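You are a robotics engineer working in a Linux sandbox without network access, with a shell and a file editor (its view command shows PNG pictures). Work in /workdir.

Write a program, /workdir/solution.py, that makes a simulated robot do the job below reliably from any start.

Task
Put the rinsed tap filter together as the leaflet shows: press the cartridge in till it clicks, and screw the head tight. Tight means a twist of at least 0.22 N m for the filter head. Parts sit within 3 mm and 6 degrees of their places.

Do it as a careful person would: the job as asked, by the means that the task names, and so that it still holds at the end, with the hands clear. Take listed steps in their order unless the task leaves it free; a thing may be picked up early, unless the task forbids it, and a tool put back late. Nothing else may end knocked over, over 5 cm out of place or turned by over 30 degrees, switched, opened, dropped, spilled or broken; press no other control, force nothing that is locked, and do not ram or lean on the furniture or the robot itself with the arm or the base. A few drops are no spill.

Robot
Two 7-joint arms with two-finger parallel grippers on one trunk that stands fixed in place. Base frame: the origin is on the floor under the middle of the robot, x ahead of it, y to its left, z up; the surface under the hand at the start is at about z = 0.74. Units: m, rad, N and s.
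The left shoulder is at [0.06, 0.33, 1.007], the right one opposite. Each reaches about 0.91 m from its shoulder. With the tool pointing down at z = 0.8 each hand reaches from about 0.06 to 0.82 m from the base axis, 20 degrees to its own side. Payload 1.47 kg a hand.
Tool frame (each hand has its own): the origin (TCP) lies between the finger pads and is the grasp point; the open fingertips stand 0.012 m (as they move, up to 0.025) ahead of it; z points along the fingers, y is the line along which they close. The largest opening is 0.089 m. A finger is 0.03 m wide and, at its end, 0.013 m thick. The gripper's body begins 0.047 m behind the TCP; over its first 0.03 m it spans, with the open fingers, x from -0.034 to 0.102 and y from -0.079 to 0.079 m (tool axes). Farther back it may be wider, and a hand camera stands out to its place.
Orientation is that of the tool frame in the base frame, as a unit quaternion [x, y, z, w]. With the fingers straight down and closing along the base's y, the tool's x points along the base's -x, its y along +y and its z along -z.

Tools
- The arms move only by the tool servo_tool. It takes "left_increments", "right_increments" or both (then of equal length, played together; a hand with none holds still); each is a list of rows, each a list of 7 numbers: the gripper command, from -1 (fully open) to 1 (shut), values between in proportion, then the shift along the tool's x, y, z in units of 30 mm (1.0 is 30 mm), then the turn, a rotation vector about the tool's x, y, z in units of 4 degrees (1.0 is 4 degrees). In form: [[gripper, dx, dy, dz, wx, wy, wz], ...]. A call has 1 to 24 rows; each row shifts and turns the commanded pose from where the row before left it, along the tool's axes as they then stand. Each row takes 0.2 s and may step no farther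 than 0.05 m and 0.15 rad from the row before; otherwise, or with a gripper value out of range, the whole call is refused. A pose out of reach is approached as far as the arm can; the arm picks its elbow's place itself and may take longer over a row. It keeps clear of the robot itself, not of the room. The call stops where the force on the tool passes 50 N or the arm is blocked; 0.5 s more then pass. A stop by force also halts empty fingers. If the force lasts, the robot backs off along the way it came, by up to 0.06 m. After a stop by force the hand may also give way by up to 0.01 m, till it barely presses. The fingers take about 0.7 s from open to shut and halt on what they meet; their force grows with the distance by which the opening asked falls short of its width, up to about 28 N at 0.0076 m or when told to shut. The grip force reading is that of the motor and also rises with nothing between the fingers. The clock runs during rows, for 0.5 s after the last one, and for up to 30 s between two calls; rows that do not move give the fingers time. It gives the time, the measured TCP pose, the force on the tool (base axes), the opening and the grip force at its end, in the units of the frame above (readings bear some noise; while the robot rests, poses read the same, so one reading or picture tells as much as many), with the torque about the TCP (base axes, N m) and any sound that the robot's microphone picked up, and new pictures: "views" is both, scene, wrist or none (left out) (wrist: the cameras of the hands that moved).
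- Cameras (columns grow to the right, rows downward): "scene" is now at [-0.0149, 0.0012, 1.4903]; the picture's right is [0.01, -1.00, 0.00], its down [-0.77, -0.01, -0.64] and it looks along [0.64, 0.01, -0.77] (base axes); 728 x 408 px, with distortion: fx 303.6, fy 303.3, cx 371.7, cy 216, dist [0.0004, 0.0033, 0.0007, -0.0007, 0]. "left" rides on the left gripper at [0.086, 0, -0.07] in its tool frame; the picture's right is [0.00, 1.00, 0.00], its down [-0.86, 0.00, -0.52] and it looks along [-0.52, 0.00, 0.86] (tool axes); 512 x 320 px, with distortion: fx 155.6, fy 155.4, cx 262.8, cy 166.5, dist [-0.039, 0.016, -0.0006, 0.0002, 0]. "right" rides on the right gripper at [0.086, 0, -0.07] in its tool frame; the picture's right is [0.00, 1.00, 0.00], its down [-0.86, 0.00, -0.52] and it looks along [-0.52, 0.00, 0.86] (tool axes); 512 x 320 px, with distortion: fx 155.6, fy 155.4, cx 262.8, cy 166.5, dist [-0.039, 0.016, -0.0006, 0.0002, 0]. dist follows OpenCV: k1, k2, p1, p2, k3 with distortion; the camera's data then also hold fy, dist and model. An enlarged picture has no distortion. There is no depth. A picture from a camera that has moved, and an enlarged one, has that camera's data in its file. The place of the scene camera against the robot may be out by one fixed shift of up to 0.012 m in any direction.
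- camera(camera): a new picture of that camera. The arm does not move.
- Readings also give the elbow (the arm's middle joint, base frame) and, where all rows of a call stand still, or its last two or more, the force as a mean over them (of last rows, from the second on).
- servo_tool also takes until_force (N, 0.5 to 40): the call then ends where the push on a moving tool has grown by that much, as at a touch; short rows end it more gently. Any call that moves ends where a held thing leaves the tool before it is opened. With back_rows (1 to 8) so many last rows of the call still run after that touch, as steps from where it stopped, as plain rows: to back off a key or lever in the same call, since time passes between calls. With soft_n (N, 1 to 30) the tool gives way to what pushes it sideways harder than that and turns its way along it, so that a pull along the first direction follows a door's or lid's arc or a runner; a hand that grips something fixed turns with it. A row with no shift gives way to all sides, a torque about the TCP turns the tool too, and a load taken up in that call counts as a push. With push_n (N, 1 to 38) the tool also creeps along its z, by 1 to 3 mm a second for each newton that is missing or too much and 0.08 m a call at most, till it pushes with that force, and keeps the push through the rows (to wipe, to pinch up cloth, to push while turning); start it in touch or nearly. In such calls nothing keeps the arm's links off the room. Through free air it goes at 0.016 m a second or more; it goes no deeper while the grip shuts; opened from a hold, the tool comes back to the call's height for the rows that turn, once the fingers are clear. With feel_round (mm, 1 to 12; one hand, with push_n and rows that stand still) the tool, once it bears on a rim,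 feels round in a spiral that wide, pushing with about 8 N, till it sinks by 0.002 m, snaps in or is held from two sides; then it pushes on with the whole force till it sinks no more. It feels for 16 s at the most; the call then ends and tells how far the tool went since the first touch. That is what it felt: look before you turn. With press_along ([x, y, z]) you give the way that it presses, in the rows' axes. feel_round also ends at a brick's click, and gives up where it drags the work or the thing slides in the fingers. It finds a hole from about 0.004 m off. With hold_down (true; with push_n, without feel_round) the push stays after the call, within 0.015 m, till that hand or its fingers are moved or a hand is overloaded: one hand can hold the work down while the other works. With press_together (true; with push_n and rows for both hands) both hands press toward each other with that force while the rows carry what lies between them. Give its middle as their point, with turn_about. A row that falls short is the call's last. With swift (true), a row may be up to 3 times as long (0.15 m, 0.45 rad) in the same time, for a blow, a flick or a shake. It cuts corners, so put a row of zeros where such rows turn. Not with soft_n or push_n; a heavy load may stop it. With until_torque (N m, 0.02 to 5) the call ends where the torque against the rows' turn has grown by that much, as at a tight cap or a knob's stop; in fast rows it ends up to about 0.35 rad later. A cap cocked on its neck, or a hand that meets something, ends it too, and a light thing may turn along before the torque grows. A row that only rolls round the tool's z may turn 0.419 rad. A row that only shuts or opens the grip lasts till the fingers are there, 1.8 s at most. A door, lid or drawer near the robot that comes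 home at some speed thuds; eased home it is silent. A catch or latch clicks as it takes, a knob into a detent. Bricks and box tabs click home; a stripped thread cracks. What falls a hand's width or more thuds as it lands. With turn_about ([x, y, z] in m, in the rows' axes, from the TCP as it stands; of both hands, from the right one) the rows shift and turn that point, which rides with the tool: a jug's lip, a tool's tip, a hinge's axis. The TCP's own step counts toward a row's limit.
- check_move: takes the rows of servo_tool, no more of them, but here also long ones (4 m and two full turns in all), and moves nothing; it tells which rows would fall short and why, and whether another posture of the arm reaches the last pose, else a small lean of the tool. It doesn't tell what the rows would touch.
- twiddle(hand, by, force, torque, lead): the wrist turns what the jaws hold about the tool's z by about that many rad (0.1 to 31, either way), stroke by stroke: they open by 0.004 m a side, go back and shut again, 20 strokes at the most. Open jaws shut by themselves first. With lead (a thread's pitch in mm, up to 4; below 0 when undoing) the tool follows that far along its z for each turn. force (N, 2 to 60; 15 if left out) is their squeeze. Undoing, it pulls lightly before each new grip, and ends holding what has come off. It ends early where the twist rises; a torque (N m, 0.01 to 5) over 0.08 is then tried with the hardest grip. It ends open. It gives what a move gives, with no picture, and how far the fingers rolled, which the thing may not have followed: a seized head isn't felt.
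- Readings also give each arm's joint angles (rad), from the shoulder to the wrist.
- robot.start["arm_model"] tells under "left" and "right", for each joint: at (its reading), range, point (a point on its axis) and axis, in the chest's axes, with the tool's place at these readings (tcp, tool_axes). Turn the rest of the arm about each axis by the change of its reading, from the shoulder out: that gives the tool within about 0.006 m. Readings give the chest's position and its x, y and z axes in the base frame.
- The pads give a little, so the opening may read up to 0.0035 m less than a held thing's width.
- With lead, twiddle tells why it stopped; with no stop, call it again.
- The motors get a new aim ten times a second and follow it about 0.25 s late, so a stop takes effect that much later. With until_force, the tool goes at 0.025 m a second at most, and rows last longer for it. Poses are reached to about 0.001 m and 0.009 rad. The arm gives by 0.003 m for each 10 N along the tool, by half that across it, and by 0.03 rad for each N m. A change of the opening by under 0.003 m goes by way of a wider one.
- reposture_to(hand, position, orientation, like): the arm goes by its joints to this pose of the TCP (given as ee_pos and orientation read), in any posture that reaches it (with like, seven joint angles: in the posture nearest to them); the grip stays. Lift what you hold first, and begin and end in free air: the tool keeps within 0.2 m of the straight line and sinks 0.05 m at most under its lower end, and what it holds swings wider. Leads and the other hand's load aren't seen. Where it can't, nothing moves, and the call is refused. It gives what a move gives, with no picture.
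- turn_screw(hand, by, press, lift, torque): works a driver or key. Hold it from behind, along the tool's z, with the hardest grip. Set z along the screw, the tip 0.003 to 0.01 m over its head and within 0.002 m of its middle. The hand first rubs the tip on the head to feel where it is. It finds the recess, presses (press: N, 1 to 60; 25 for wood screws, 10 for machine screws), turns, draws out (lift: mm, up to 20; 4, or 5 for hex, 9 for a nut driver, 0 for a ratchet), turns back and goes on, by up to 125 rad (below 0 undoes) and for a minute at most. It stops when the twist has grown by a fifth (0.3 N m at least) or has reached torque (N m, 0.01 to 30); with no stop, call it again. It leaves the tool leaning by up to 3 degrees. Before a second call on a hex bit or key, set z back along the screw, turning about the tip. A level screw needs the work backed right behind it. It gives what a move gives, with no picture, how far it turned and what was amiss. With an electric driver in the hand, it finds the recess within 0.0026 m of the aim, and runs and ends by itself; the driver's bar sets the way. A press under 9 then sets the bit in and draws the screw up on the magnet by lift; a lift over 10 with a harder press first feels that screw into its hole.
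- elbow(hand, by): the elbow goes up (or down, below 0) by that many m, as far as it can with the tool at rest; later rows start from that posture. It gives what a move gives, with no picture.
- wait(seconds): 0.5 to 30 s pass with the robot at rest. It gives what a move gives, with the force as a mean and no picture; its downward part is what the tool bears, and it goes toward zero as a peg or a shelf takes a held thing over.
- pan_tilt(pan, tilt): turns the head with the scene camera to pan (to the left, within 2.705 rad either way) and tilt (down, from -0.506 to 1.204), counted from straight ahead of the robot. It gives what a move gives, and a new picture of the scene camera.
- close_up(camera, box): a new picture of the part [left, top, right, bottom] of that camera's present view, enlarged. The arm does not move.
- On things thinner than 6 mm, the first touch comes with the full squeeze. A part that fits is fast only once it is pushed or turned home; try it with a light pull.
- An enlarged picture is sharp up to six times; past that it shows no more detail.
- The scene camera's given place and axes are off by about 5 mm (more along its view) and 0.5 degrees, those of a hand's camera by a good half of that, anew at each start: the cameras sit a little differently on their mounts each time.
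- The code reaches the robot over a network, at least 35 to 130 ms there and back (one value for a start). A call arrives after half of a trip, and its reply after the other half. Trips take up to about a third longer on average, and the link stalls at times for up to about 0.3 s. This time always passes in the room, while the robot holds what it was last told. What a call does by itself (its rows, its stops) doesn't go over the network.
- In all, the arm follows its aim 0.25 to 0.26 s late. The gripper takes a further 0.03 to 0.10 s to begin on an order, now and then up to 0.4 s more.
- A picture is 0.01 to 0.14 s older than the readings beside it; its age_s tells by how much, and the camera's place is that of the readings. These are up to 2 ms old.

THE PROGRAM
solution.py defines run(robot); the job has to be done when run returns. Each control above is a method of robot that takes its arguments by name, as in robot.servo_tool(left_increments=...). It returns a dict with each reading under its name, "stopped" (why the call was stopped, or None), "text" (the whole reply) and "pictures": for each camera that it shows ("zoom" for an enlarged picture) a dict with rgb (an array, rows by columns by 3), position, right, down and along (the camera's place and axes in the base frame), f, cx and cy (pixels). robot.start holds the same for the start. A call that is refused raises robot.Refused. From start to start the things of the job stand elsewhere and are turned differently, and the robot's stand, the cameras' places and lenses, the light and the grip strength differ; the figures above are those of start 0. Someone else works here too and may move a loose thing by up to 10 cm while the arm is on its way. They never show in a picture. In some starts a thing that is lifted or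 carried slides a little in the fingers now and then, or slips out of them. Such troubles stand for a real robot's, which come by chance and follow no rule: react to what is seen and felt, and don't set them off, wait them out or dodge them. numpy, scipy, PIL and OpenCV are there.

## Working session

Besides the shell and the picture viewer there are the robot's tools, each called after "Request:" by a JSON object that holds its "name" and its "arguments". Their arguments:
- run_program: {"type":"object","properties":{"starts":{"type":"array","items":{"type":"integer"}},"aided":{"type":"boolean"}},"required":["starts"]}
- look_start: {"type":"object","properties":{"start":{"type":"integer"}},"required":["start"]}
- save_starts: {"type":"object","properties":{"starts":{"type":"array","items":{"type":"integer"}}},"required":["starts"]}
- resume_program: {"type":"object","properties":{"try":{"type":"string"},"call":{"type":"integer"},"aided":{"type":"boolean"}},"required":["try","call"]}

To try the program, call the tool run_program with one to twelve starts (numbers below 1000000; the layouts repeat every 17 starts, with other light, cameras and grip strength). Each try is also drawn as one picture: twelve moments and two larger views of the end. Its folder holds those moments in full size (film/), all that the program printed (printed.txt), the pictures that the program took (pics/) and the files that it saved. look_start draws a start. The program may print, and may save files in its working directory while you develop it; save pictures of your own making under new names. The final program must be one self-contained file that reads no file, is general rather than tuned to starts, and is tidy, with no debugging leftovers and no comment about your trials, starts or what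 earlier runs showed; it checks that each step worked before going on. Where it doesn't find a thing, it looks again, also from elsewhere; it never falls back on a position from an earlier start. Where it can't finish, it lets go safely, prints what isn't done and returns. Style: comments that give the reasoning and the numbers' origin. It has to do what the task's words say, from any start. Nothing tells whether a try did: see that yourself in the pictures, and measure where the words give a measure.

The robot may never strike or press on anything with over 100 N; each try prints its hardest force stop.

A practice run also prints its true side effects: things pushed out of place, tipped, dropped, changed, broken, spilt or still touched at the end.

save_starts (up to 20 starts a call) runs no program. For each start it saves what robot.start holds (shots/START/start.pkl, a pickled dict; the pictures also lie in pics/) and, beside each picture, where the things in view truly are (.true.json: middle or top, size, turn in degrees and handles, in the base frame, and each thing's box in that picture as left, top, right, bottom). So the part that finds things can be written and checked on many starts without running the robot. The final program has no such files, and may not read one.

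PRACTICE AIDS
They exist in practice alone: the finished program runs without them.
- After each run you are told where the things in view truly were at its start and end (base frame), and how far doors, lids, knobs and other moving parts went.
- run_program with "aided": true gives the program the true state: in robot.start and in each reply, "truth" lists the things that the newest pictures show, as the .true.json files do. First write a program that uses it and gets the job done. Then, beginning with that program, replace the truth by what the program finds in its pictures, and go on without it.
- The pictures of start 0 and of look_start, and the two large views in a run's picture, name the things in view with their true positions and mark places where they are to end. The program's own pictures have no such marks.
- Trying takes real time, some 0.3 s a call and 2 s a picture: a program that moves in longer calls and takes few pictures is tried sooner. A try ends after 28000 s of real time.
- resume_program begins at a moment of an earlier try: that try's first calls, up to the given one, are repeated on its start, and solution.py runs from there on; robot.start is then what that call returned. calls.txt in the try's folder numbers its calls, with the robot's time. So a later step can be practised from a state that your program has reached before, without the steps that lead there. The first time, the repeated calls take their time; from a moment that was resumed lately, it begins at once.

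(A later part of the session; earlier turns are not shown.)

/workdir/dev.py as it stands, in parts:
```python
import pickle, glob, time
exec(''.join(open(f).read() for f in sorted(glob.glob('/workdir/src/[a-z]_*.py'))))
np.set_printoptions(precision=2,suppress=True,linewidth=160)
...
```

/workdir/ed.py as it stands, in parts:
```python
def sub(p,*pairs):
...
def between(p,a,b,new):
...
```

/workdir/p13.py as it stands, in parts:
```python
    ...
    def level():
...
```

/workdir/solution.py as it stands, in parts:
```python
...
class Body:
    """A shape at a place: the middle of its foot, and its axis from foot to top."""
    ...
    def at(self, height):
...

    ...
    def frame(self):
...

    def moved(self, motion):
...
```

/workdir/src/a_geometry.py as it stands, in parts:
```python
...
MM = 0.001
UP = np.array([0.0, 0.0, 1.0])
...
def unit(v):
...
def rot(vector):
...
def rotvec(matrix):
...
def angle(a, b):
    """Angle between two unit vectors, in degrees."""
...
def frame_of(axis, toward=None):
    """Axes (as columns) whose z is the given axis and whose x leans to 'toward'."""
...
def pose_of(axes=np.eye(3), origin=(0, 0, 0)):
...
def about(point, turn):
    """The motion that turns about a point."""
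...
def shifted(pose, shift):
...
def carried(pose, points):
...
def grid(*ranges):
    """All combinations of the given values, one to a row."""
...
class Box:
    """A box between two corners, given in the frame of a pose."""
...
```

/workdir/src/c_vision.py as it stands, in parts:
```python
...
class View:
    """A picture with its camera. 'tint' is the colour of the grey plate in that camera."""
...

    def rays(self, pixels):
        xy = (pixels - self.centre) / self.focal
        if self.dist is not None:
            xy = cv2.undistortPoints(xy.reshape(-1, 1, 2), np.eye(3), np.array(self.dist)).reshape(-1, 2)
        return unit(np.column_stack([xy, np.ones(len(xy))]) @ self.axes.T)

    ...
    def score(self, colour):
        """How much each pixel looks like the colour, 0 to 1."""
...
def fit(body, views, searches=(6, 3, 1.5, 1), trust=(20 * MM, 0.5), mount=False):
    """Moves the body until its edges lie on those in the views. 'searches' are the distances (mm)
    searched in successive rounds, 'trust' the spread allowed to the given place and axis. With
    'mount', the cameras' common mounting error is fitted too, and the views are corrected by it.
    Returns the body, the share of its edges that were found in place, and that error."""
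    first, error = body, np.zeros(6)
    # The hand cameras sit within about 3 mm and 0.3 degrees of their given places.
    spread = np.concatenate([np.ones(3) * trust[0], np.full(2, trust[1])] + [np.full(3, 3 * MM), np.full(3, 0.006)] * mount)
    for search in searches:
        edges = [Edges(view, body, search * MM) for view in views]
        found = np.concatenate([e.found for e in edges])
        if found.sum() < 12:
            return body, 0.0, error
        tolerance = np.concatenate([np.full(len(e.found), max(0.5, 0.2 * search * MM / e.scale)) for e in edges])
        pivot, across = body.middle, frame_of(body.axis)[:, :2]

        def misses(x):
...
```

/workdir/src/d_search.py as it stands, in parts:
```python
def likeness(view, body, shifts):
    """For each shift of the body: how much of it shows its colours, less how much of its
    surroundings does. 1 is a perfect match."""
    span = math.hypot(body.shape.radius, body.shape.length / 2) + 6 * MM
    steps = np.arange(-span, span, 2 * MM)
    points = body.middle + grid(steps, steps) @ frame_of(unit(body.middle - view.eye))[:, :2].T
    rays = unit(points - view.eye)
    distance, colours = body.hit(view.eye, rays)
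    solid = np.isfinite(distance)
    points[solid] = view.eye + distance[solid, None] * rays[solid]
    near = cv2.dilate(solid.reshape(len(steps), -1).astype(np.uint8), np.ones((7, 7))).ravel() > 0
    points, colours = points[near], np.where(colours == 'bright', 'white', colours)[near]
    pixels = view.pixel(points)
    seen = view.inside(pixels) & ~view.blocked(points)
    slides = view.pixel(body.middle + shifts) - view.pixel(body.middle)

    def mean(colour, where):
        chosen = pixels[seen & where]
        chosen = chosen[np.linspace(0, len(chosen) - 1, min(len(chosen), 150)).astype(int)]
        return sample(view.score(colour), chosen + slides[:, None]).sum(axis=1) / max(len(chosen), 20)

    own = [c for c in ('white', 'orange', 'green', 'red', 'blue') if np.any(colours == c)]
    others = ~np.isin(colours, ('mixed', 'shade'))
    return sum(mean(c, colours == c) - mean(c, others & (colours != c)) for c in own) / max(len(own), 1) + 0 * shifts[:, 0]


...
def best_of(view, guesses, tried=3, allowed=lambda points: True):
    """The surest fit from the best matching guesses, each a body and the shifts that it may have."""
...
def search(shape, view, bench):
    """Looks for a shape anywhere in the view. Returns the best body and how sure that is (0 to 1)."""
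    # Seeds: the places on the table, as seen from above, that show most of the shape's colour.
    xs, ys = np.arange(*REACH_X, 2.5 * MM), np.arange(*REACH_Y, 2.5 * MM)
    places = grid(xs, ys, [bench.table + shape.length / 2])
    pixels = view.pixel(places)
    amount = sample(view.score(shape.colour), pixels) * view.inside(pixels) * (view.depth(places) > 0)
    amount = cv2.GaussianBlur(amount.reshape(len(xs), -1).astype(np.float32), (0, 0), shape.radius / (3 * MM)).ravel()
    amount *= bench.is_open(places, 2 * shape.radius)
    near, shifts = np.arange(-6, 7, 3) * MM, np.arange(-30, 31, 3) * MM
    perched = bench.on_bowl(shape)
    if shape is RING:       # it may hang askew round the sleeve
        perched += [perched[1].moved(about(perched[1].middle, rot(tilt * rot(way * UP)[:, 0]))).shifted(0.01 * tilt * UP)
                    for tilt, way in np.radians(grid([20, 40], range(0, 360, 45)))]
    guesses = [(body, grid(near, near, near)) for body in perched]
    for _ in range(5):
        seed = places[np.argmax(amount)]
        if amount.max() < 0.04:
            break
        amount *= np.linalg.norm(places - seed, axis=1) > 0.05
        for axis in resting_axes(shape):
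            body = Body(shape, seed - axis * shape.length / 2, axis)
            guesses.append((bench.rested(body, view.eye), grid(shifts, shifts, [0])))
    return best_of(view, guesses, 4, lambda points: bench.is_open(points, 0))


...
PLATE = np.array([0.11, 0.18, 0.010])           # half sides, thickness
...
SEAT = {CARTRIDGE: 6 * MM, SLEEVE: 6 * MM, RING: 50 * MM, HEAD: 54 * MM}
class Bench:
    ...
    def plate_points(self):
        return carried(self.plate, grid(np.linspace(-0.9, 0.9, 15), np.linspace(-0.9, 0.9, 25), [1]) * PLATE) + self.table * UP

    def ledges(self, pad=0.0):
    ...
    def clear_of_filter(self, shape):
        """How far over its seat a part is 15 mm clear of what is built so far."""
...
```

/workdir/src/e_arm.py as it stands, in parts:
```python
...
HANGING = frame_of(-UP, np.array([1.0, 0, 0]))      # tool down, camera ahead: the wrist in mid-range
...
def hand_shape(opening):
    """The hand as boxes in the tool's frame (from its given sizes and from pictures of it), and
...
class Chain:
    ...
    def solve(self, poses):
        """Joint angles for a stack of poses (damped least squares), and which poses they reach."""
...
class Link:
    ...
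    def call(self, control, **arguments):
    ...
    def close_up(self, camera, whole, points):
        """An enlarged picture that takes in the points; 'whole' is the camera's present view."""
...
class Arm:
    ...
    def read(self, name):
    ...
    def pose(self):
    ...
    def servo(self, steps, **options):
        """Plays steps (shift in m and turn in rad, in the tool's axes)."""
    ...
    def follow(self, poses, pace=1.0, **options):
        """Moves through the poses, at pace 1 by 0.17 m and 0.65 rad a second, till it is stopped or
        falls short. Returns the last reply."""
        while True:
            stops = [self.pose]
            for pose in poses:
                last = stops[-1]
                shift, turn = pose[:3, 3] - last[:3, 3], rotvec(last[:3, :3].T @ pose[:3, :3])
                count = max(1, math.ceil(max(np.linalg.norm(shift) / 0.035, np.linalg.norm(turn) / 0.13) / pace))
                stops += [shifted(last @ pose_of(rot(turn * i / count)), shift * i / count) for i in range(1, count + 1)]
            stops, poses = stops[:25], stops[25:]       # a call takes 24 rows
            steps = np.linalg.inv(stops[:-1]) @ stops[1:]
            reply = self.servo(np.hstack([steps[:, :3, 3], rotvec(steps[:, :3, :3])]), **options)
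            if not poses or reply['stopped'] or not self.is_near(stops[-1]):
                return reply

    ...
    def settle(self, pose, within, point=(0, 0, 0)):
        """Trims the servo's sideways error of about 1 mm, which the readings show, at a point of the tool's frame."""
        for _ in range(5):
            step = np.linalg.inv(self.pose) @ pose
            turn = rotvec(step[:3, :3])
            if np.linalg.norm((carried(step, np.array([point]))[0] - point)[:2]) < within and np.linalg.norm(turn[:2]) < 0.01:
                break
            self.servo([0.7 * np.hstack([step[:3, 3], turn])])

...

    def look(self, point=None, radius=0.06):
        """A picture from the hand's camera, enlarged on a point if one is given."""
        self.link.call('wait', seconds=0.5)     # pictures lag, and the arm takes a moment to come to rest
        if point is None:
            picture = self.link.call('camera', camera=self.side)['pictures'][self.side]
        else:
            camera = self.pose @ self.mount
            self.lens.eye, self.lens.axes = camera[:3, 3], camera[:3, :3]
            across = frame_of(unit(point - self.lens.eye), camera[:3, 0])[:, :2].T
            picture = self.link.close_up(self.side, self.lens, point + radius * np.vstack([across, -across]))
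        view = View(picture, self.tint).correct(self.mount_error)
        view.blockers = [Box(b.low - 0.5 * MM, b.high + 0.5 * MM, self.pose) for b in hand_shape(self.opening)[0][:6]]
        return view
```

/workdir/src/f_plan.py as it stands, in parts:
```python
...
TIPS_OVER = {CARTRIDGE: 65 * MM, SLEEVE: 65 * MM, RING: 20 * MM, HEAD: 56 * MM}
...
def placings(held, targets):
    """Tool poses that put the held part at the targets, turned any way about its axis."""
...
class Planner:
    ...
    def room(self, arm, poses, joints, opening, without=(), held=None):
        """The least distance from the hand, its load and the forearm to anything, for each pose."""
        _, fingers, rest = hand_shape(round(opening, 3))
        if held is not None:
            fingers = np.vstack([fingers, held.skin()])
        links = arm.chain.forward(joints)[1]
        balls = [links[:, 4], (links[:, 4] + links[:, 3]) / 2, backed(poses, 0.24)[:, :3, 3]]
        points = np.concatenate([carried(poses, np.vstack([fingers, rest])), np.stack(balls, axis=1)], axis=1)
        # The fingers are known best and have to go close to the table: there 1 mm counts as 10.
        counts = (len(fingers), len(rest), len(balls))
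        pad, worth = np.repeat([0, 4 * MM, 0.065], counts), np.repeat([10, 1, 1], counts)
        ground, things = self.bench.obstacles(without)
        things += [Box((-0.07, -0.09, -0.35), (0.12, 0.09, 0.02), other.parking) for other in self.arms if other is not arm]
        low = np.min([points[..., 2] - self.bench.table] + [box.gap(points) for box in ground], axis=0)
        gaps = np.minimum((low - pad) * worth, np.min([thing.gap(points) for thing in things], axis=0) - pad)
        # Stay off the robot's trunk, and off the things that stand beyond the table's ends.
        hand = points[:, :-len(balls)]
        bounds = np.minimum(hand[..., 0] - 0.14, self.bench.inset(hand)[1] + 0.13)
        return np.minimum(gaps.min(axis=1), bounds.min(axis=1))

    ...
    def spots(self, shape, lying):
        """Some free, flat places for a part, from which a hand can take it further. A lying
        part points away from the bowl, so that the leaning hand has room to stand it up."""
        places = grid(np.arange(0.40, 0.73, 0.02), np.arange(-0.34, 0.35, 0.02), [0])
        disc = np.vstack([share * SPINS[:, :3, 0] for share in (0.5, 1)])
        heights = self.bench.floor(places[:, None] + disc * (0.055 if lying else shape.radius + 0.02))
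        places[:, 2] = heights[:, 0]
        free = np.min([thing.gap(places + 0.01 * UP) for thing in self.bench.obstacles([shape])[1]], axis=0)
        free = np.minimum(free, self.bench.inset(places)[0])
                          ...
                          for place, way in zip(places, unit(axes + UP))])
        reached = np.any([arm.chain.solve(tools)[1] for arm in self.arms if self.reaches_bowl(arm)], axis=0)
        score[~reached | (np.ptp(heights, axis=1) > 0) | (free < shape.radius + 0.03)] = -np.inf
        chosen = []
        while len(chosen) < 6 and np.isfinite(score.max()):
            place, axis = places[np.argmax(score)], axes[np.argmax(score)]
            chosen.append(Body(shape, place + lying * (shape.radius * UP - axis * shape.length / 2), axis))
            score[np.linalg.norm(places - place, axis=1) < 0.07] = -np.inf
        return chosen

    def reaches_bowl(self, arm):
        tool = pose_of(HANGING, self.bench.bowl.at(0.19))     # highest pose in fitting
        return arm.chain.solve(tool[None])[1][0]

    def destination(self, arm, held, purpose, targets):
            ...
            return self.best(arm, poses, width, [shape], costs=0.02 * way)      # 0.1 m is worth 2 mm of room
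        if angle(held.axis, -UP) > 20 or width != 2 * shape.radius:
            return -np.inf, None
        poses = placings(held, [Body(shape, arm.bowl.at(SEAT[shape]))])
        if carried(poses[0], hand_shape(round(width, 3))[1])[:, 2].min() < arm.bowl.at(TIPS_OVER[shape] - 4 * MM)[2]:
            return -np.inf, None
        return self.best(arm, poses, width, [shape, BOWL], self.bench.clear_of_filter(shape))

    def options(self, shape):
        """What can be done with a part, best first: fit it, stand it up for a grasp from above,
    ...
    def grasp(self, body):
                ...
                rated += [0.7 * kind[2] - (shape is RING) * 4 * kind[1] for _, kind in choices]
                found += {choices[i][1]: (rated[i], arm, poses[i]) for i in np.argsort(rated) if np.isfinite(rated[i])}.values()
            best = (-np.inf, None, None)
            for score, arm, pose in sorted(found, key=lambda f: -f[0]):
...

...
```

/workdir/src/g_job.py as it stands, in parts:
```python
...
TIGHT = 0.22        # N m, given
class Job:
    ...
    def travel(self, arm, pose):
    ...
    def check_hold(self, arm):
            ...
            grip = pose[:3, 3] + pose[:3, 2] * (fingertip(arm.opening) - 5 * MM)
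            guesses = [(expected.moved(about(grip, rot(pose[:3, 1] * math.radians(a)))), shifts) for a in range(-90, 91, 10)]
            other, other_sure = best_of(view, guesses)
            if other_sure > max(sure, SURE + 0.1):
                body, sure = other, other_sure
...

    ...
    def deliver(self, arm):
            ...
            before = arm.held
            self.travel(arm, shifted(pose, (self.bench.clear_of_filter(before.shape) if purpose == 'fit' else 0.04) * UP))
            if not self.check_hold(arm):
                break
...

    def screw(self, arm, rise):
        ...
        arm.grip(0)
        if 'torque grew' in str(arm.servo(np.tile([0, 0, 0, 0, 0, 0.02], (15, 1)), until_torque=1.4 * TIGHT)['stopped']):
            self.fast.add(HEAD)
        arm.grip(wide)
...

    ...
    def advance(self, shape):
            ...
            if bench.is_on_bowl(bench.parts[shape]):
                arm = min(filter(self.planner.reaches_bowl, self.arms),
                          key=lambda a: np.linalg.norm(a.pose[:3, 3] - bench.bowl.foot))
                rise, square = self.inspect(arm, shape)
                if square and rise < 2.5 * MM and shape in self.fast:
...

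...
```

```bash
cd /workdir; cp -r src src_bak1; python3 - <<'EOF'
from ed import *
import glob,re
# ---- module docstring
s=open('src/a_geometry.py').read()
open('src/a_geometry.py','w').write('''"""Puts the tap filter together in the leaflet's order: cartridge (pressed till it clicks), sleeve,
sealing ring, head (screwed tight).

All five parts are bodies of revolution. They are found by their colours and measured by fitting
their outlines to the pictures: roughly from the robot's head, then to about a millimetre from the
hand. Each round of work starts from what is seen: a part that lies is stood up, one that stands is
fitted, one that is on the filter is measured and, if need be, pressed, turned or taken off again.
So a part that has been moved or has slipped is simply the subject of the next round.

Units are m, rad and N, in the base frame, unless a comment says otherwise.
"""
'''+s)

sub('src/c_vision.py', '''    def rays(self, pixels):
        xy = (pixels - self.centre) / self.focal
        if self.dist is not None:
            xy = cv2.undistortPoints(xy.reshape(-1, 1, 2), np.eye(3), np.array(self.dist)).reshape(-1, 2)
''','''    def rays(self, pixels):
        """Lines of sight, for an enlarged picture: that has no distortion."""
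        xy = (pixels - self.centre) / self.focal
''',
'''    spread = np.concatenate([np.ones(3) * trust[0], np.full(2, trust[1])] + [np.full(3, 3 * MM), np.full(3, 0.006)] * mount)
''','''    spread = np.concatenate([np.ones(3) * trust[0], [trust[1]] * 2, np.repeat([3 * MM, 0.006], 3 * mount)])
''')
s=open('src/d_search.py').read()
open('src/d_search.py','w').write('# ---------------------------------------------------------------- finding things\n\n'+s)
sub('src/d_search.py',
'''    return sum(mean(c, colours == c) - mean(c, others & (colours != c)) for c in own) / max(len(own), 1) + 0 * shifts[:, 0]
''','''    contrasts = [mean(c, colours == c) - mean(c, others & (colours != c)) for c in own]
    return np.mean(contrasts, axis=0) if own else np.zeros(len(shifts))
''',
'''        perched += [perched[1].moved(about(perched[1].middle, rot(tilt * rot(way * UP)[:, 0]))).shifted(0.01 * tilt * UP)
''','''        level = perched[1]
        perched += [level.moved(about(level.middle, rot(tilt * rot(way * UP)[:, 0]))).shifted(0.01 * tilt * UP)
''',
'''        return carried(self.plate, grid(np.linspace(-0.9, 0.9, 15), np.linspace(-0.9, 0.9, 25), [1]) * PLATE) + self.table * UP
''','''        """Points all over the plate's top."""
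        shares = grid(np.linspace(-0.9, 0.9, 15), np.linspace(-0.9, 0.9, 25), [1])
        return carried(self.plate, shares * PLATE + self.table * UP)
''')
sub('src/e_arm.py',
'''                stops += [shifted(last @ pose_of(rot(turn * i / count)), shift * i / count) for i in range(1, count + 1)]
''','''                shares = np.arange(1, count + 1)[:, None] / count
                stops += list(shifted(last @ pose_of(rot(shares * turn)), shares * shift))
''',
'''        """Trims the servo's sideways error of about 1 mm, which the readings show, at a point of the tool's frame."""
''','''        """Trims the servo's sideways error of about 1 mm, which the readings show, at a point of the
        tool's frame. A step is 0.7 of the error, so as not to overshoot."""
''',
'''            turn = rotvec(step[:3, :3])
            if np.linalg.norm((carried(step, np.array([point]))[0] - point)[:2]) < within and np.linalg.norm(turn[:2]) < 0.01:
''','''            miss, turn = carried(step, np.array([point]))[0] - point, rotvec(step[:3, :3])
            if np.linalg.norm(miss[:2]) < within and np.linalg.norm(turn[:2]) < 0.01:
''')
between('src/e_arm.py','    def look(self','        view = View(picture','''    def look(self, point, radius):
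        """A picture from the hand's camera, enlarged on a point and that far round it."""
        self.link.call('wait', seconds=0.5)     # pictures lag, and the arm takes a moment to come to rest
        camera = self.pose @ self.mount
        self.lens.eye, self.lens.axes = camera[:3, 3], camera[:3, :3]
        across = frame_of(unit(point - self.lens.eye), camera[:3, 0])[:, :2].T
        picture = self.link.close_up(self.side, self.lens, point + radius * np.vstack([across, -across]))
''')
sub('src/f_plan.py',
'''        things += [Box((-0.07, -0.09, -0.35), (0.12, 0.09, 0.02), other.parking) for other in self.arms if other is not arm]
''','''        parked = next(other.parking for other in self.arms if other is not arm)
        things.append(Box((-0.07, -0.09, -0.35), (0.12, 0.09, 0.02), parked))      # the other hand and wrist
''',
'''                found += {choices[i][1]: (rated[i], arm, poses[i]) for i in np.argsort(rated) if np.isfinite(rated[i])}.values()
''','''                ranks = [i for i in np.argsort(rated) if np.isfinite(rated[i])]
                found += {choices[i][1]: (rated[i], arm, poses[i]) for i in ranks}.values()
''',
'''        score[~reached | (np.ptp(heights, axis=1) > 0) | (free < shape.radius + 0.03)] = -np.inf
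''','''        score[~reached | (np.ptp(heights, axis=1) > 0) | (free < shape.radius + 0.03)] = -np.inf
        last = self.bench.parts[shape]
        if not lying and angle(last.axis, UP) < 5:      # to stand it where it stands would gain nothing
            score[np.linalg.norm(places - last.foot, axis=1) < 0.04] = -np.inf
''',
'''        if angle(held.axis, -UP) > 20 or width != 2 * shape.radius:
            return -np.inf, None
        poses = placings(held, [Body(shape, arm.bowl.at(SEAT[shape]))])
        if carried(poses[0], hand_shape(round(width, 3))[1])[:, 2].min() < arm.bowl.at(TIPS_OVER[shape] - 4 * MM)[2]:
            return -np.inf, None
''','''        poses = placings(held, [Body(shape, arm.bowl.at(SEAT[shape]))])
        if angle(held.axis, -UP) > 20 or width != 2 * shape.radius or not len(poses):
            return -np.inf, None
        if carried(poses[0], hand_shape(round(width, 3))[1])[:, 2].min() < arm.bowl.at(TIPS_OVER[shape] - 4 * MM)[2]:
            return -np.inf, None
''',
'''        reached = np.any([arm.chain.solve(tools)[1] for arm in self.arms if self.reaches_bowl(arm)], axis=0)
''','''        reached = np.any([arm.chain.solve(tools)[1] for arm in self.fitters()], axis=0)
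''',
'''    def reaches_bowl(self, arm):
        tool = pose_of(HANGING, self.bench.bowl.at(0.19))     # highest pose in fitting
        return arm.chain.solve(tool[None])[1][0]
''','''    def fitters(self):
        """The arms that reach the highest pose in fitting, with the sleeve over the cartridge."""
        tool = pose_of(HANGING, self.bench.bowl.at(0.19))
        arms = [arm for arm in self.arms if arm.chain.solve(tool[None])[1][0]]
        return arms or [min(self.arms, key=lambda arm: np.linalg.norm(arm.chain.shoulder - tool[:3, 3]))]
''')
sub('src/g_job.py',
'''                arm = min(filter(self.planner.reaches_bowl, self.arms),
                          key=lambda a: np.linalg.norm(a.pose[:3, 3] - bench.bowl.foot))
''','''                arm = min(self.planner.fitters(), key=lambda a: np.linalg.norm(a.pose[:3, 3] - bench.bowl.foot))
''',
'''            guesses = [(expected.moved(about(grip, rot(pose[:3, 1] * math.radians(a)))), shifts) for a in range(-90, 91, 10)]
            other, other_sure = best_of(view, guesses)
''','''            pivots = rot(np.radians(np.arange(-90, 91, 10))[:, None] * pose[:3, 1])
            other, other_sure = best_of(view, [(expected.moved(about(grip, turn)), shifts) for turn in pivots])
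''',
'''            self.travel(arm, shifted(pose, (self.bench.clear_of_filter(before.shape) if purpose == 'fit' else 0.04) * UP))
''','''            height = self.bench.clear_of_filter(before.shape) if purpose == 'fit' else 0.04
            self.travel(arm, shifted(pose, height * UP))
''',
'''        if 'torque grew' in str(arm.servo(np.tile([0, 0, 0, 0, 0, 0.02], (15, 1)), until_torque=1.4 * TIGHT)['stopped']):
''','''        proof = arm.servo(np.tile([0, 0, 0, 0, 0, 0.02], (15, 1)), until_torque=1.4 * TIGHT)
        if 'torque grew' in str(proof['stopped']):
''')
for f in sorted(glob.glob('src/[a-z]_*.py')):
    s=open(f).read().strip('\n')+'\n'
    open(f,'w').write(s)
EOF
cat > build.sh <<'EOF'
#!/bin/bash
cd /workdir
python3 - "$1" <<'PY'
import glob,sys
s='\n\n'.join(open(f).read() for f in sorted(glob.glob('src/[a-z]_*.py')))
open('solution.py','w').write(s if sys.argv[1]=='final' else s+open('debug.py').read())
PY
python3 -m py_compile solution.py && wc -l solution.py
EOF
./build.sh; awk '{ if (length($0)>120) print FILENAME": "FNR": "length($0) }' src/*.py; python3 t8.py | tail -7 2>&1; grep -n "parts\[shape\]\|parts.pop" src/*.py
```

```text
1681 solution.py
{'cartridge': (array([639.2,  79.7, 789.4]), array([-0.,  0.,  1.])), 'sleeve': (array([568.8, 185.4, 758.6]), array([-0.,  1.,  0.])), 'ring': (array([ 608.5, -182.1,  761.2]), array([-0.1, -0. ,  1. ])), 'head': (array([803. , -52.6, 768.2]), array([ 0., -0.,  1.]))}
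src/f_plan.py:138:        last = self.bench.parts[shape]
src/f_plan.py:159:            way = np.linalg.norm(poses[:, :3, 3] - self.bench.parts[shape].middle, axis=1)
src/g_job.py:82:            bench.parts[shape] = body if bench.is_on_bowl(body) else bench.rested(body, view.eye)
src/g_job.py:105:        places = [(self.bench.parts[shape].middle, 0.11)] if seen else []
src/g_job.py:168:        last, views = bench.parts.pop(shape), []
src/g_job.py:181:        body = bench.parts[shape] = body.reversed() if shape.two_way and body.axis[2] < 0 else body
src/g_job.py:203:            body = bench.parts[shape]
src/g_job.py:211:            seen = bench.parts[shape] = seen.reversed() if shape.two_way and seen.axis @ body.axis < 0 else seen
src/g_job.py:355:            if shape not in bench.parts or not bench.is_on_bowl(bench.parts[shape]):
src/g_job.py:357:            if bench.is_on_bowl(bench.parts[shape]):
src/g_job.py:411:            del self.bench.parts[shape]Traceback (most recent call last):
  File "/workdir/t8.py", line 7, in <module>
    print('reach',[P.reaches_bowl(a) for a in job.arms])
                   ^^^^^^^^^^^^^^
AttributeError: 'Planner' object has no attribute 'reaches_bowl'
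```

Request:
{"name": "run_program", "arguments": {"starts": [204,205,206,210,216,220,219,218,217], "aided": true}}

```text
start 204: the program ran to its end; ended at 524 s after 271 calls; force stops 0; side effects: none; picture: runs/039_start204/film.png
truly, at the start (base frame, m): mesh sleeve middle [0.702, -0.074, 0.759], turned -92.0 degrees; sealing ring middle [0.51, -0.18, 0.76], turned -90.0 degrees; filter cartridge middle [0.526, 0.173, 0.755], turned -1.0 degrees; filter head middle [0.642, -0.208, 0.778], turned 6.0 degrees; filter bowl middle [0.555, -0.06, 0.782], turned -90.0 degrees; steel plate middle [0.555, -0.06, 0.751], turned -90.0 degrees
truly, at the end (base frame, m): mesh sleeve middle [0.555, -0.06, 0.792], turned -138.0 degrees; sealing ring middle [0.555, -0.061, 0.802], turned -85.0 degrees; filter cartridge middle [0.555, -0.06, 0.798], turned 65.0 degrees; filter head middle [0.555, -0.06, 0.832], turned 23.0 degrees
OK

start 205: the program ran to its end; ended at 461 s after 260 calls; force stops 0; side effects: none; picture: runs/039_start205/film.png
truly, at the start (base frame, m): mesh sleeve middle [0.599, 0.181, 0.759], turned -179.0 degrees; sealing ring middle [0.61, -0.18, 0.76], turned -90.0 degrees; filter cartridge middle [0.519, -0.17, 0.781], turned 2.0 degrees; filter head middle [0.524, 0.041, 0.774], turned 141.0 degrees; filter bowl middle [0.655, -0.06, 0.782], turned -90.0 degrees; steel plate middle [0.655, -0.06, 0.751], turned -90.0 degrees
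truly, at the end (base frame, m): mesh sleeve middle [0.654, -0.06, 0.792], turned -45.0 degrees; sealing ring middle [0.655, -0.06, 0.81], turned -98.0 degrees; filter cartridge middle [0.654, -0.06, 0.798], turned 16.0 degrees; filter head middle [0.524, 0.041, 0.774], turned 141.0 degrees
Giving up: the ring would not go on. Not fitted: ring, head. ring slipped out of fingers 164; there is no way to take ring 174 x15

start 206: the program ran to its end; ended at 530 s after 272 calls; force stops 0; side effects: none; picture: runs/039_start206/film.png
truly, at the start (base frame, m): mesh sleeve middle [0.567, 0.072, 0.786], turned 73.0 degrees; sealing ring middle [0.56, -0.13, 0.76], turned -90.0 degrees; filter cartridge middle [0.76, -0.051, 0.755], turned -91.0 degrees; filter head middle [0.469, -0.011, 0.773], turned 66.0 degrees; filter bowl middle [0.605, -0.01, 0.782], turned -90.0 degrees; steel plate middle [0.605, -0.01, 0.751], turned -90.0 degrees
truly, at the end (base frame, m): mesh sleeve middle [0.605, -0.01, 0.792], turned 61.0 degrees; sealing ring middle [0.605, -0.01, 0.802], turned -84.0 degrees; filter cartridge middle [0.604, -0.01, 0.798], turned -162.0 degrees; filter head middle [0.605, -0.01, 0.832], turned 31.0 degrees
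OK

start 210: the program ran to its end; ended at 500 s after 238 calls; force stops 0; side effects: none; picture: runs/039_start210/film.png
truly, at the start (base frame, m): mesh sleeve middle [0.44, -0.1, 0.759], turned 95.0 degrees; sealing ring middle [0.56, -0.13, 0.76], turned -90.0 degrees; filter cartridge middle [0.605, 0.138, 0.791], turned 91.0 degrees; filter head middle [0.753, 0.083, 0.768], turned 169.0 degrees; filter bowl middle [0.605, -0.01, 0.782], turned -90.0 degrees; steel plate middle [0.605, -0.01, 0.751], turned -90.0 degrees
truly, at the end (base frame, m): mesh sleeve middle [0.606, -0.01, 0.792], turned 61.0 degrees; sealing ring middle [0.605, -0.01, 0.802], turned -48.0 degrees; filter cartridge middle [0.606, -0.01, 0.798], turned 77.0 degrees; filter head middle [0.605, -0.01, 0.832], turned 126.0 degrees
OK

start 216: the program ran to its end; ended at 517 s after 256 calls; force stops 0; side effects: none; picture: runs/039_start216/film.png
truly, at the start (base frame, m): mesh sleeve middle [0.447, 0.092, 0.759], turned -93.0 degrees; sealing ring middle [0.56, -0.08, 0.76], turned -90.0 degrees; filter cartridge middle [0.711, 0.049, 0.791], turned -140.0 degrees; filter head middle [0.574, 0.202, 0.778], turned 81.0 degrees; filter bowl middle [0.605, 0.04, 0.782], turned -90.0 degrees; steel plate middle [0.605, 0.04, 0.751], turned -90.0 degrees
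truly, at the end (base frame, m): mesh sleeve middle [0.604, 0.04, 0.792], turned 43.0 degrees; sealing ring middle [0.605, 0.04, 0.802], turned -82.0 degrees; filter cartridge middle [0.605, 0.04, 0.798], turned -156.0 degrees; filter head middle [0.605, 0.04, 0.832], turned 56.0 degrees
OK fingers met something on the 122

start 220: the program ran to its end; ended at 573 s after 294 calls; force stops 0; side effects: none; picture: runs/039_start220/film.png
truly, at the start (base frame, m): mesh sleeve middle [0.571, 0.183, 0.759], turned 1.0 degrees; sealing ring middle [0.61, -0.18, 0.76], turned -90.0 degrees; filter cartridge middle [0.67, 0.007, 0.791], turned 81.0 degrees; filter head middle [0.806, -0.052, 0.768], turned 46.0 degrees; filter bowl middle [0.655, -0.06, 0.782], turned -90.0 degrees; steel plate middle [0.655, -0.06, 0.751], turned -90.0 degrees
truly, at the end (base frame, m): mesh sleeve middle [0.655, -0.06, 0.792], turned -175.0 degrees; sealing ring middle [0.655, -0.06, 0.802], turned -91.0 degrees; filter cartridge middle [0.655, -0.06, 0.798], turned 43.0 degrees; filter head middle [0.655, -0.06, 0.832], turned 77.0 degrees
OK sleeve caught on its way in 168

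start 219: the program ran to its end; ended at 500 s after 276 calls; force stops 0; side effects: none; picture: runs/039_start219/film.png
truly, at the start (base frame, m): mesh sleeve middle [0.384, -0.158, 0.759], turned -88.0 degrees; sealing ring middle [0.51, -0.23, 0.76], turned -90.0 degrees; filter cartridge middle [0.663, -0.024, 0.791], turned -60.0 degrees; filter head middle [0.558, 0.017, 0.778], turned -56.0 degrees; filter bowl middle [0.555, -0.11, 0.782], turned -90.0 degrees; steel plate middle [0.555, -0.11, 0.751], turned -90.0 degrees
truly, at the end (base frame, m): mesh sleeve middle [0.555, -0.111, 0.792], turned -142.0 degrees; sealing ring middle [0.554, -0.11, 0.802], turned -83.0 degrees; filter cartridge middle [0.555, -0.11, 0.798], turned -62.0 degrees; filter head middle [0.555, -0.11, 0.832], turned -64.0 degrees; filter bowl middle [0.555, -0.11, 0.782], turned -92.0 degrees
OK sleeve caught on its way in 159

start 218: the program ran to its end; ended at 476 s after 232 calls; force stops 0; side effects: none; picture: runs/039_start218/film.png
truly, at the start (base frame, m): mesh sleeve middle [0.689, 0.096, 0.786], turned -115.0 degrees; sealing ring middle [0.56, -0.13, 0.76], turned -90.0 degrees; filter cartridge middle [0.733, -0.02, 0.781], turned 160.0 degrees; filter head middle [0.675, -0.178, 0.778], turned -77.0 degrees; filter bowl middle [0.605, -0.01, 0.782], turned -90.0 degrees; steel plate middle [0.605, -0.01, 0.751], turned -90.0 degrees
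truly, at the end (base frame, m): mesh sleeve middle [0.605, -0.009, 0.792], turned -129.0 degrees; sealing ring middle [0.604, -0.01, 0.802], turned -84.0 degrees; filter cartridge middle [0.605, -0.009, 0.798], turned -161.0 degrees; filter head middle [0.605, -0.01, 0.832], turned -66.0 degrees
OK

start 217: the program ran to its end; ended at 471 s after 242 calls; force stops 0; side effects: none; picture: runs/039_start217/film.png
truly, at the start (base frame, m): mesh sleeve middle [0.495, 0.23, 0.759], turned 178.0 degrees; sealing ring middle [0.51, -0.13, 0.76], turned -90.0 degrees; filter cartridge middle [0.642, -0.043, 0.791], turned -84.0 degrees; filter head middle [0.448, 0.039, 0.778], turned 31.0 degrees; filter bowl middle [0.555, -0.01, 0.782], turned -90.0 degrees; steel plate middle [0.555, -0.01, 0.751], turned -90.0 degrees
truly, at the end (base frame, m): mesh sleeve middle [0.555, -0.011, 0.792], turned 7.0 degrees; sealing ring middle [0.555, -0.011, 0.802], turned -81.0 degrees; filter cartridge middle [0.555, -0.01, 0.798], turned -80.0 degrees; filter head middle [0.555, -0.01, 0.832], turned 34.0 degrees
OK
```

```bash
cd /workdir; grep -n "" runs/039_start205/log.txt | sed -n '/GRASP ring/,$p' | head -40 | cut -c1-220; ls runs/039_start205/pics | sed -n '1,200p' | tail -50 | tr '\n' ' '
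```

```text
66:[144 250s] GRASP ring right [ 609.  -181.6  780.7] lean 3 q[ 0.3  0.5  0.   1.9  0.   0.7 -0.3]
67:[148 257s] examine right [0.8] ring mid[ 610.7 -180.7  760.1] tilt0.4  ERR[ 0.7 -0.7  0.1] truetilt 0 | from bowl [ -44.7 -119.9  -41. ]
68:[150 261s]   feel False z784.4 miss[ 1.4 -0.   0.9] rot[-0.2 -0.1 -0.1] F[0.1 0.  1.2]
69:[151 262s]   settle miss[-0.2 -0.   0. ] rot[ 0.4 -0.1  0.2] F[ 1.   0.  -0.1]
70:[152 263s]   feel False z781.0 miss[-0.3 -0.2  0.5] rot[-0.2 -0.1 -0.3] F[-0.6 -0.2 -0.3]
71:[154 265s]   feel True z778.9 miss[0.1 0.2 1.7] rot[-0.1  0.4  0.4] F[-0.2  0.   0.3]
72:[157 269s] took ring 55.5 13.0
73:[158 270s] DELIVER fit right [655.7 -60.1 820.9] lean 0 q[0.4 0.8 0.  1.3 0.  1.  0.1]
74:[161 274s] hold [0.94] foot [ 0.3  0.6 22. ] axis [-0.2  0.2] moved [0.7 0.  0.1] 0.3  ERR[0.8 0.1 0.1] truetilt 0 open 0.056 13.4
75:[162 275s]   settle miss[ 0.1 -0.4 -0.5] rot[ 0.4  0.1 -0.1] F[-0.8 -0.6  0. ]
76:[163 278s]   feel True z840.2 miss[-0.2  0.5  1.2] rot[-0.1  0.1 -0.1] F[-0.4  0.5  0.2]
77:Trying again: the ring slipped out of the fingers.
78:[168 285s] spot ring True [0.0, 0.65, 0.64, 0.15, 0.14] ring mid[657.8 -62.1 810. ] tilt10.9  ERR[ 2.8 -2.1  0. ] truetilt 16
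79:[168 285s] spot head True [0.81] head mid[524.4  41.4 772. ] tilt12.6  ERR[ 0.4  0.4 -2. ] truetilt 13
80:[174 297s] INSPECT right [0.85, 0.85, 0.85, 0.85] rise 7.5 square False ring mid[655.7 -61.2 808.6] tilt16.4  ERR[ 0.7 -1.2 -1.4] truetilt 16 top off [ 0.8 -0.7]
81:Trying again: there is no way to take the ring where it is.
82:[180 308s] INSPECT right [0.84, 0.84, 0.85, 0.85] rise 7.6 square False ring mid[655.8 -61.1 808.8] tilt16.3  ERR[ 0.8 -1.1 -1.2] truetilt 16 top off [ 0.8 -0.5]
83:Trying again: there is no way to take the ring where it is.
84:[186 319s] INSPECT right [0.84, 0.85, 0.82, 0.83] rise 8.1 square False ring mid[655.7 -61.2 809.2] tilt16.1  ERR[ 0.7 -1.2 -0.8] truetilt 16 top off [ 0.7 -0.7]
85:Trying again: there is no way to take the ring where it is.
86:[192 330s] INSPECT right [0.85, 0.85, 0.86, 0.85] rise 7.7 square False ring mid[655.9 -61.1 808.9] tilt16.1  ERR[ 0.9 -1.1 -1.1] truetilt 16 top off [ 0.9 -0.6]
87:Trying again: there is no way to take the ring where it is.
88:[198 341s] INSPECT right [0.85, 0.84, 0.86, 0.85] rise 7.6 square False ring mid[655.7 -61.2 808.7] tilt16.3  ERR[ 0.7 -1.2 -1.3] truetilt 16 top off [ 0.8 -0.7]
89:Trying again: there is no way to take the ring where it is.
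90:[204 352s] INSPECT right [0.86, 0.86, 0.85, 0.83] rise 7.7 square False ring mid[655.8 -61.2 808.9] tilt16.4  ERR[ 0.8 -1.2 -1.1] truetilt 16 top off [ 0.8 -0.7]
91:Trying again: there is no way to take the ring where it is.
92:[210 364s] INSPECT right [0.85, 0.85, 0.85, 0.84] rise 7.8 square False ring mid[655.7 -61.1 808.9] tilt16.4  ERR[ 0.7 -1.1 -1.1] truetilt 16 top off [ 0.8 -0.6]
93:Trying again: there is no way to take the ring where it is.
94:[216 376s] INSPECT right [0.83, 0.83, 0.86, 0.86] rise 7.6 square False ring mid[655.7 -61.  808.8] tilt16.2  ERR[ 0.7 -1.  -1.2] truetilt 16 top off [ 0.8 -0.5]
95:Trying again: there is no way to take the ring where it is.
96:[222 386s] INSPECT right [0.84, 0.84, 0.87, 0.86] rise 7.4 square False ring mid[655.7 -61.1 808.5] tilt16.3  ERR[ 0.7 -1.1 -1.5] truetilt 16 top off [ 0.8 -0.6]
97:Trying again: there is no way to take the ring where it is.
98:[228 398s] INSPECT right [0.85, 0.84, 0.84, 0.85] rise 8.0 square False ring mid[655.8 -61.1 809.1] tilt16.3  ERR[ 0.8 -1.1 -0.9] truetilt 16 top off [ 0.9 -0.6]
99:Trying again: there is no way to take the ring where it is.
100:[234 410s] INSPECT right [0.85, 0.85, 0.85, 0.85] rise 7.8 square False ring mid[655.8 -61.1 809. ] tilt16.3  ERR[ 0.8 -1.1 -1. ] truetilt 16 top off [ 0.9 -0.6]
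101:Trying again: there is no way to take the ring where it is.
102:[240 421s] INSPECT right [0.86, 0.86, 0.85, 0.84] rise 8.0 square False ring mid[655.8 -61.1 809.1] tilt16.4  ERR[ 0.8 -1.1 -0.9] truetilt 16 top off [ 0.9 -0.6]
103:Trying again: there is no way to take the ring where it is.
104:[246 431s] INSPECT right [0.84, 0.85, 0.87, 0.85] rise 7.9 square False ring mid[655.8 -60.9 809.1] tilt16.4  ERR[ 0.8 -0.9 -0.9] truetilt 16 top off [ 0.8 -0.4]
105:Trying again: there is no way to take the ring where it is.
218_zoom.json 218_zoom.png 221_zoom.json 221_zoom.png 225_zoom.json 225_zoom.png 228_zoom.json 228_zoom.png 231_zoom.json 231_zoom.png 234_zoom.json 234_zoom.png 238_zoom.json 238_zoom.png 241_zoom.json 241_zoom.png 244_zoom.json 244_zoom.png 248_zoom.json 248_zoom.png 251_zoom.json 251_zoom.png 254_zoom.json 254_zoom.png 257_zoom.json 257_zoom.png 261_zoom.json 261_zoom.png 264_zoom.json 264_zoom.png 267_zoom.json 267_zoom.png 270_zoom.json 270_zoom.png 274_zoom.json 274_zoom.png 277_zoom.json 277_zoom.png 280_zoom.json 280_zoom.png 283_zoom.json 283_zoom.png 287_zoom.json 287_zoom.png 290_zoom.json 290_zoom.png 293_zoom.json 293_zoom.png 296_zoom.json 296_zoom.png 
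```

```bash
cd /workdir; grep -n "" runs/039_start220/log.txt | sed -n '/caught/q;p' | tail -32 | cut -c1-200; echo; grep -n "" runs/039_start219/log.txt | sed -n '/caught/q;p' | tail -26 | cut -c1-200; echo;  grep -n "" runs/039_start216/log.txt | sed -n '/met some/q;p' | tail -6 | cut -c1-200
```

```text
46:[106 202s]   feel False z773.6 miss[-0.  -0.1  0.3] rot[ 0.3 -0.1  0.1] F[0.3 0.8 0.3]
47:[106 202s]   settle miss[-0.  -0.1  0.3] rot[ 0.3 -0.1  0.1] F[0.3 0.8 0.3]
48:[107 203s]   feel False z770.8 miss[-0.1  0.5  0.1] rot[-0.1 -0.1  0.1] F[-0.7  0.1  0.2]
49:[108 204s] took sleeve 38.0 28.2
50:[109 206s] DELIVER stand left [549.  168.8 782.7] lean 60 q[ 0.   1.   0.   1.3  0.7  1.7 -2.6]
51:[114 220s] hold [0.85] foot [-30.9  -1.3  32.2] axis [49.5  0.3] moved [ 0.6 -1.2 -0.6] 0.3  ERR[-0.4 -1.2 -0.4] truetilt 0 open 0.038 27.8
52:[115 223s]   feel True z782.8 miss[ 0.6 -0.3  3.9] rot[-0.4 -0.2 -0. ] F[0.2 0.1 1.3]
53:[121 233s] spot sleeve True [0.77] sleeve mid[536.1 167.2 775.4] tilt1.0  ERR[-3.9  6.2 -0.6] truetilt 0
54:[121 233s] spot ring True [0.68] ring mid[ 606.7 -181.6  762.1] tilt7.2  ERR[-3.3 -1.6  2.1] truetilt 0
55:[121 233s] spot head True [0.94] head mid[807.7 -50.5 767.5] tilt2.1  ERR[ 1.7  1.5 -0.5] truetilt 0
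56:[121 233s] GRASP sleeve right [537.  167.6 824.7] lean 1 q[ 0.8  1.   0.   1.   0.   1.2 -0.1]
57:[126 243s] examine right [0.8] sleeve mid[540.7 161.8 775.7] tilt0.1  ERR[ 0.7  0.8 -0.3] truetilt 0 | from bowl [-114.3  221.2  -15.3]
58:[128 247s]   feel False z827.9 miss[ 0.3  1.  -0.2] rot[ 0.1 -0.2  0.5] F[-0.4  0.7  0.8]
59:[132 251s]   settle miss[ 0.3 -0.3  0.5] rot[ 0.4 -0.2 -0.1] F[ 1.1  0.  -0.2]
60:[133 252s]   feel False z824.8 miss[-0.5  0.4 -0.3] rot[-0.1  0.3 -0.1] F[-0.8  0.7 -0.4]
61:[134 253s] took sleeve 38.4 28.0
62:[135 254s] DELIVER fit right [655.1 -59.1 839.8] lean 0 q[0.4 0.8 0.  1.3 0.  1.1 0.2]
63:[138 259s] hold [0.83] foot [-1.4 -0.6 88.7] axis [-0.2  0. ] moved [-1.8 -0.9  4. ] 0.3  ERR[-0.8  0.4 -4.5] truetilt 0 open 0.038 27.6
64:[142 262s]   settle miss[ 0.1  0.4 -0.1] rot[-0.3  0.1  0.2] F[ 0.4  0.6 -0.5]
65:[143 264s]   feel False z921.8 miss[-0.1 -0.2  0. ] rot[ 0.2 -0.3  0.1] F[ 0.  -0.1 -0.6]
66:[144 265s]   settle miss[ 0.1 -0.2  0.5] rot[ 0.3  0.1 -0.2] F[-0.2 -0.4 -0.8]
67:[145 266s]   feel True z910.3 miss[ 0.3 -0.1  4.5] rot[ 0.2 -0.  -0.1] F[0.2 0.  0.3]
68:[146 267s]   settle miss[-0.2 -0.3  0. ] rot[ 0.2 -0.2 -0.1] F[-0.6  1.5  0.5]
69:[147 268s]   feel False z905.7 miss[ 0.1  0.1 -0.1] rot[-0.4 -0.1 -0.1] F[ 0.   0.  -0.1]
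70:[152 272s]   settle miss[ 0.2  0.3 -0.1] rot[-0.2  0.3  0.2] F[0.8 0.1 0.1]
71:[153 274s]   feel True z898.7 miss[ 0.5  0.6 56.9] rot[-0.1  0.2  0.2] F[ 0.3 -1.3  0.1]
72:[155 275s]   settle miss[ 0.2 -0.1  0. ] rot[-0.1  0.2  0.2] F[-0.8 -0.2 -0.6]
73:[156 276s]   feel True z898.6 miss[ 0.4  0.1 56.8] rot[-0.1  0.3  0.2] F[ 0.3 -0.5  0.9]
74:[162 281s]   settle miss[ 0.   0.5 -0.1] rot[0.3 0.1 0.2] F[-0.3  0.1 -0.1]
75:[163 282s]   feel True z898.5 miss[ 0.2  0.  56.7] rot[ 0.3 -0.   0.2] F[ 0.3 -0.4  1.3]
76:[165 284s]   settle miss[0.2 0.3 0. ] rot[-0.2  0.  -0.2] F[0.4 0.5 0.1]
77:[166 285s]   feel True z898.4 miss[ 0.7  0.9 56.6] rot[-0.2  0.  -0.2] F[-0.2 -0.1  0.8]

43:[96 185s] GRASP sleeve left [521.5 124.2 824.4] lean 0 q[0.4 0.3 0.  2.1 0.  0.8 0.1]
44:[100 191s] examine left [0.82] sleeve mid[518.9 119.2 776.5] tilt0.3  ERR[-0.1 -0.8  0.5] truetilt 0 | from bowl [-34.9 229.6 -15. ]
45:[102 195s]   feel False z829.0 miss[-0.3 -0.5  0.1] rot[-0.1 -0.   0.3] F[0.4 0.3 0.3]
46:[102 195s]   settle miss[-0.3 -0.5  0.1] rot[-0.1 -0.   0.3] F[0.4 0.3 0.3]
47:[103 196s]   feel False z825.6 miss[-0.5 -0.8 -0.3] rot[-0.1 -0.2 -0.3] F[-0.8  0.4  0.3]
48:[104 197s] took sleeve 37.900000000000006 28.0
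49:[105 198s] DELIVER fit left [ 553.  -110.8  840.9] lean 0 q[ 0.7  0.8  0.   1.3  0.   1.1 -0. ]
50:[108 204s] hold [0.81] foot [-0.8 -0.3 89.2] axis [0.1 0.2] moved [-1.1  0.9  3.9] 0.1  ERR[-0.9  1.1 -4. ] truetilt 0 open 0.038 28.1
51:[111 206s]   settle miss[ 0.2 -0.3 -0.1] rot[0.1 0.  0.1] F[-1.5  1.1 -0.6]
52:[112 208s]   feel False z922.4 miss[ 1.   0.8 -0.4] rot[ 0.1  0.  -0. ] F[ 0.5  0.1 -0.6]
53:[114 209s]   settle miss[ 0.  -0.2 -0.1] rot[ 0.1  0.  -0. ] F[-0.6 -0.1 -0.1]
54:[115 211s]   feel True z912.4 miss[-0.1  0.2  5.6] rot[-0.1 -0.   0.1] F[0.3 0.4 0.7]
55:[121 215s]   settle miss[-0.7 -0.  -0.5] rot[-0.1 -0.  -0. ] F[-0.2  1.   0. ]
56:[122 216s]   feel True z911.9 miss[0.7 0.2 5.1] rot[-0.2 -0.  -0. ] F[-0.4  0.2  0.6]
57:[128 221s]   settle miss[0.5 0.2 0.2] rot[0.2 0.2 0.1] F[ 0.6 -0.4 -0.8]
58:[129 222s]   feel True z912.4 miss[-0.  -0.8  5.6] rot[0.3 0.2 0.1] F[-0.3 -0.2  0.6]
59:[134 226s]   settle miss[-0.2  0.2  0.6] rot[-0.1 -0.  -0. ] F[0.  0.8 0.5]
60:[135 227s]   feel False z905.7 miss[-0.5  1.1 -1.1] rot[-0.1 -0.  -0. ] F[0.1 0.6 0. ]
61:[139 230s]   settle miss[0.1 0.4 0.3] rot[-0.2 -0.1  0.1] F[ 0.4 -1.  -0.2]
62:[140 231s]   feel True z899.8 miss[ 0.2 -0.8 57. ] rot[-0.2 -0.1  0.1] F[-0.2  0.5  0. ]
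63:[146 236s]   settle miss[ 0.8 -0.  -0.2] rot[-0.1  0.5  0.1] F[-0.1  0.1  0.1]
64:[147 237s]   feel True z899.7 miss[ 0.6 -0.3 56.9] rot[-0.   0.3  0.1] F[-0.7  0.6  0.7]
65:[153 242s]   settle miss[-0.7 -0.9  0.2] rot[ 0.4  0.3 -0.5] F[0.1 0.  0. ]
66:[154 243s]   feel True z900.0 miss[-0.5 -0.8 57.2] rot[ 0.4  0.3 -0.5] F[0.6 0.1 0.9]
67:[156 244s]   settle miss[ 0.1 -0.1  0.2] rot[-0.1  0.1  0.2] F[-0.2  0.3 -0.5]
68:[157 246s]   feel True z899.5 miss[-0.6 -0.3 56.7] rot[-0.2 -0.   0.2] F[ 0.1 -0.3  1.3]

53:[116 224s] spot sleeve True [0.62] sleeve mid[540.1 120.9 785.9] tilt1.4  ERR[-0.9  1.9 -0.1] truetilt 0
54:[116 224s] spot ring True [0.66] ring mid[558.9 -79.9 761.4] tilt4.2  ERR[-1.1  0.1  1.4] truetilt 0
55:[116 224s] spot head True [0.91] head mid[572.3 204.8 777.6] tilt1.2  ERR[-1.7  2.8 -0.4] truetilt 0
56:[116 224s] GRASP sleeve left [541.2 120.5 835.3] lean 1 q[0.4 0.4 0.  2.  0.  0.8 0. ]
57:[120 230s] examine left [0.85] sleeve mid[542.  117.9 786.1] tilt0.3  ERR[ 1.  -1.1  0.1] truetilt 0 | from bowl [-63.5  78.4  -5.3]
58:[122 234s]   feel True z844.1 miss[ 1.5 -0.8  5.6] rot[-0.  -0.1 -0.1] F[-0.4  0.1  0.8]
```

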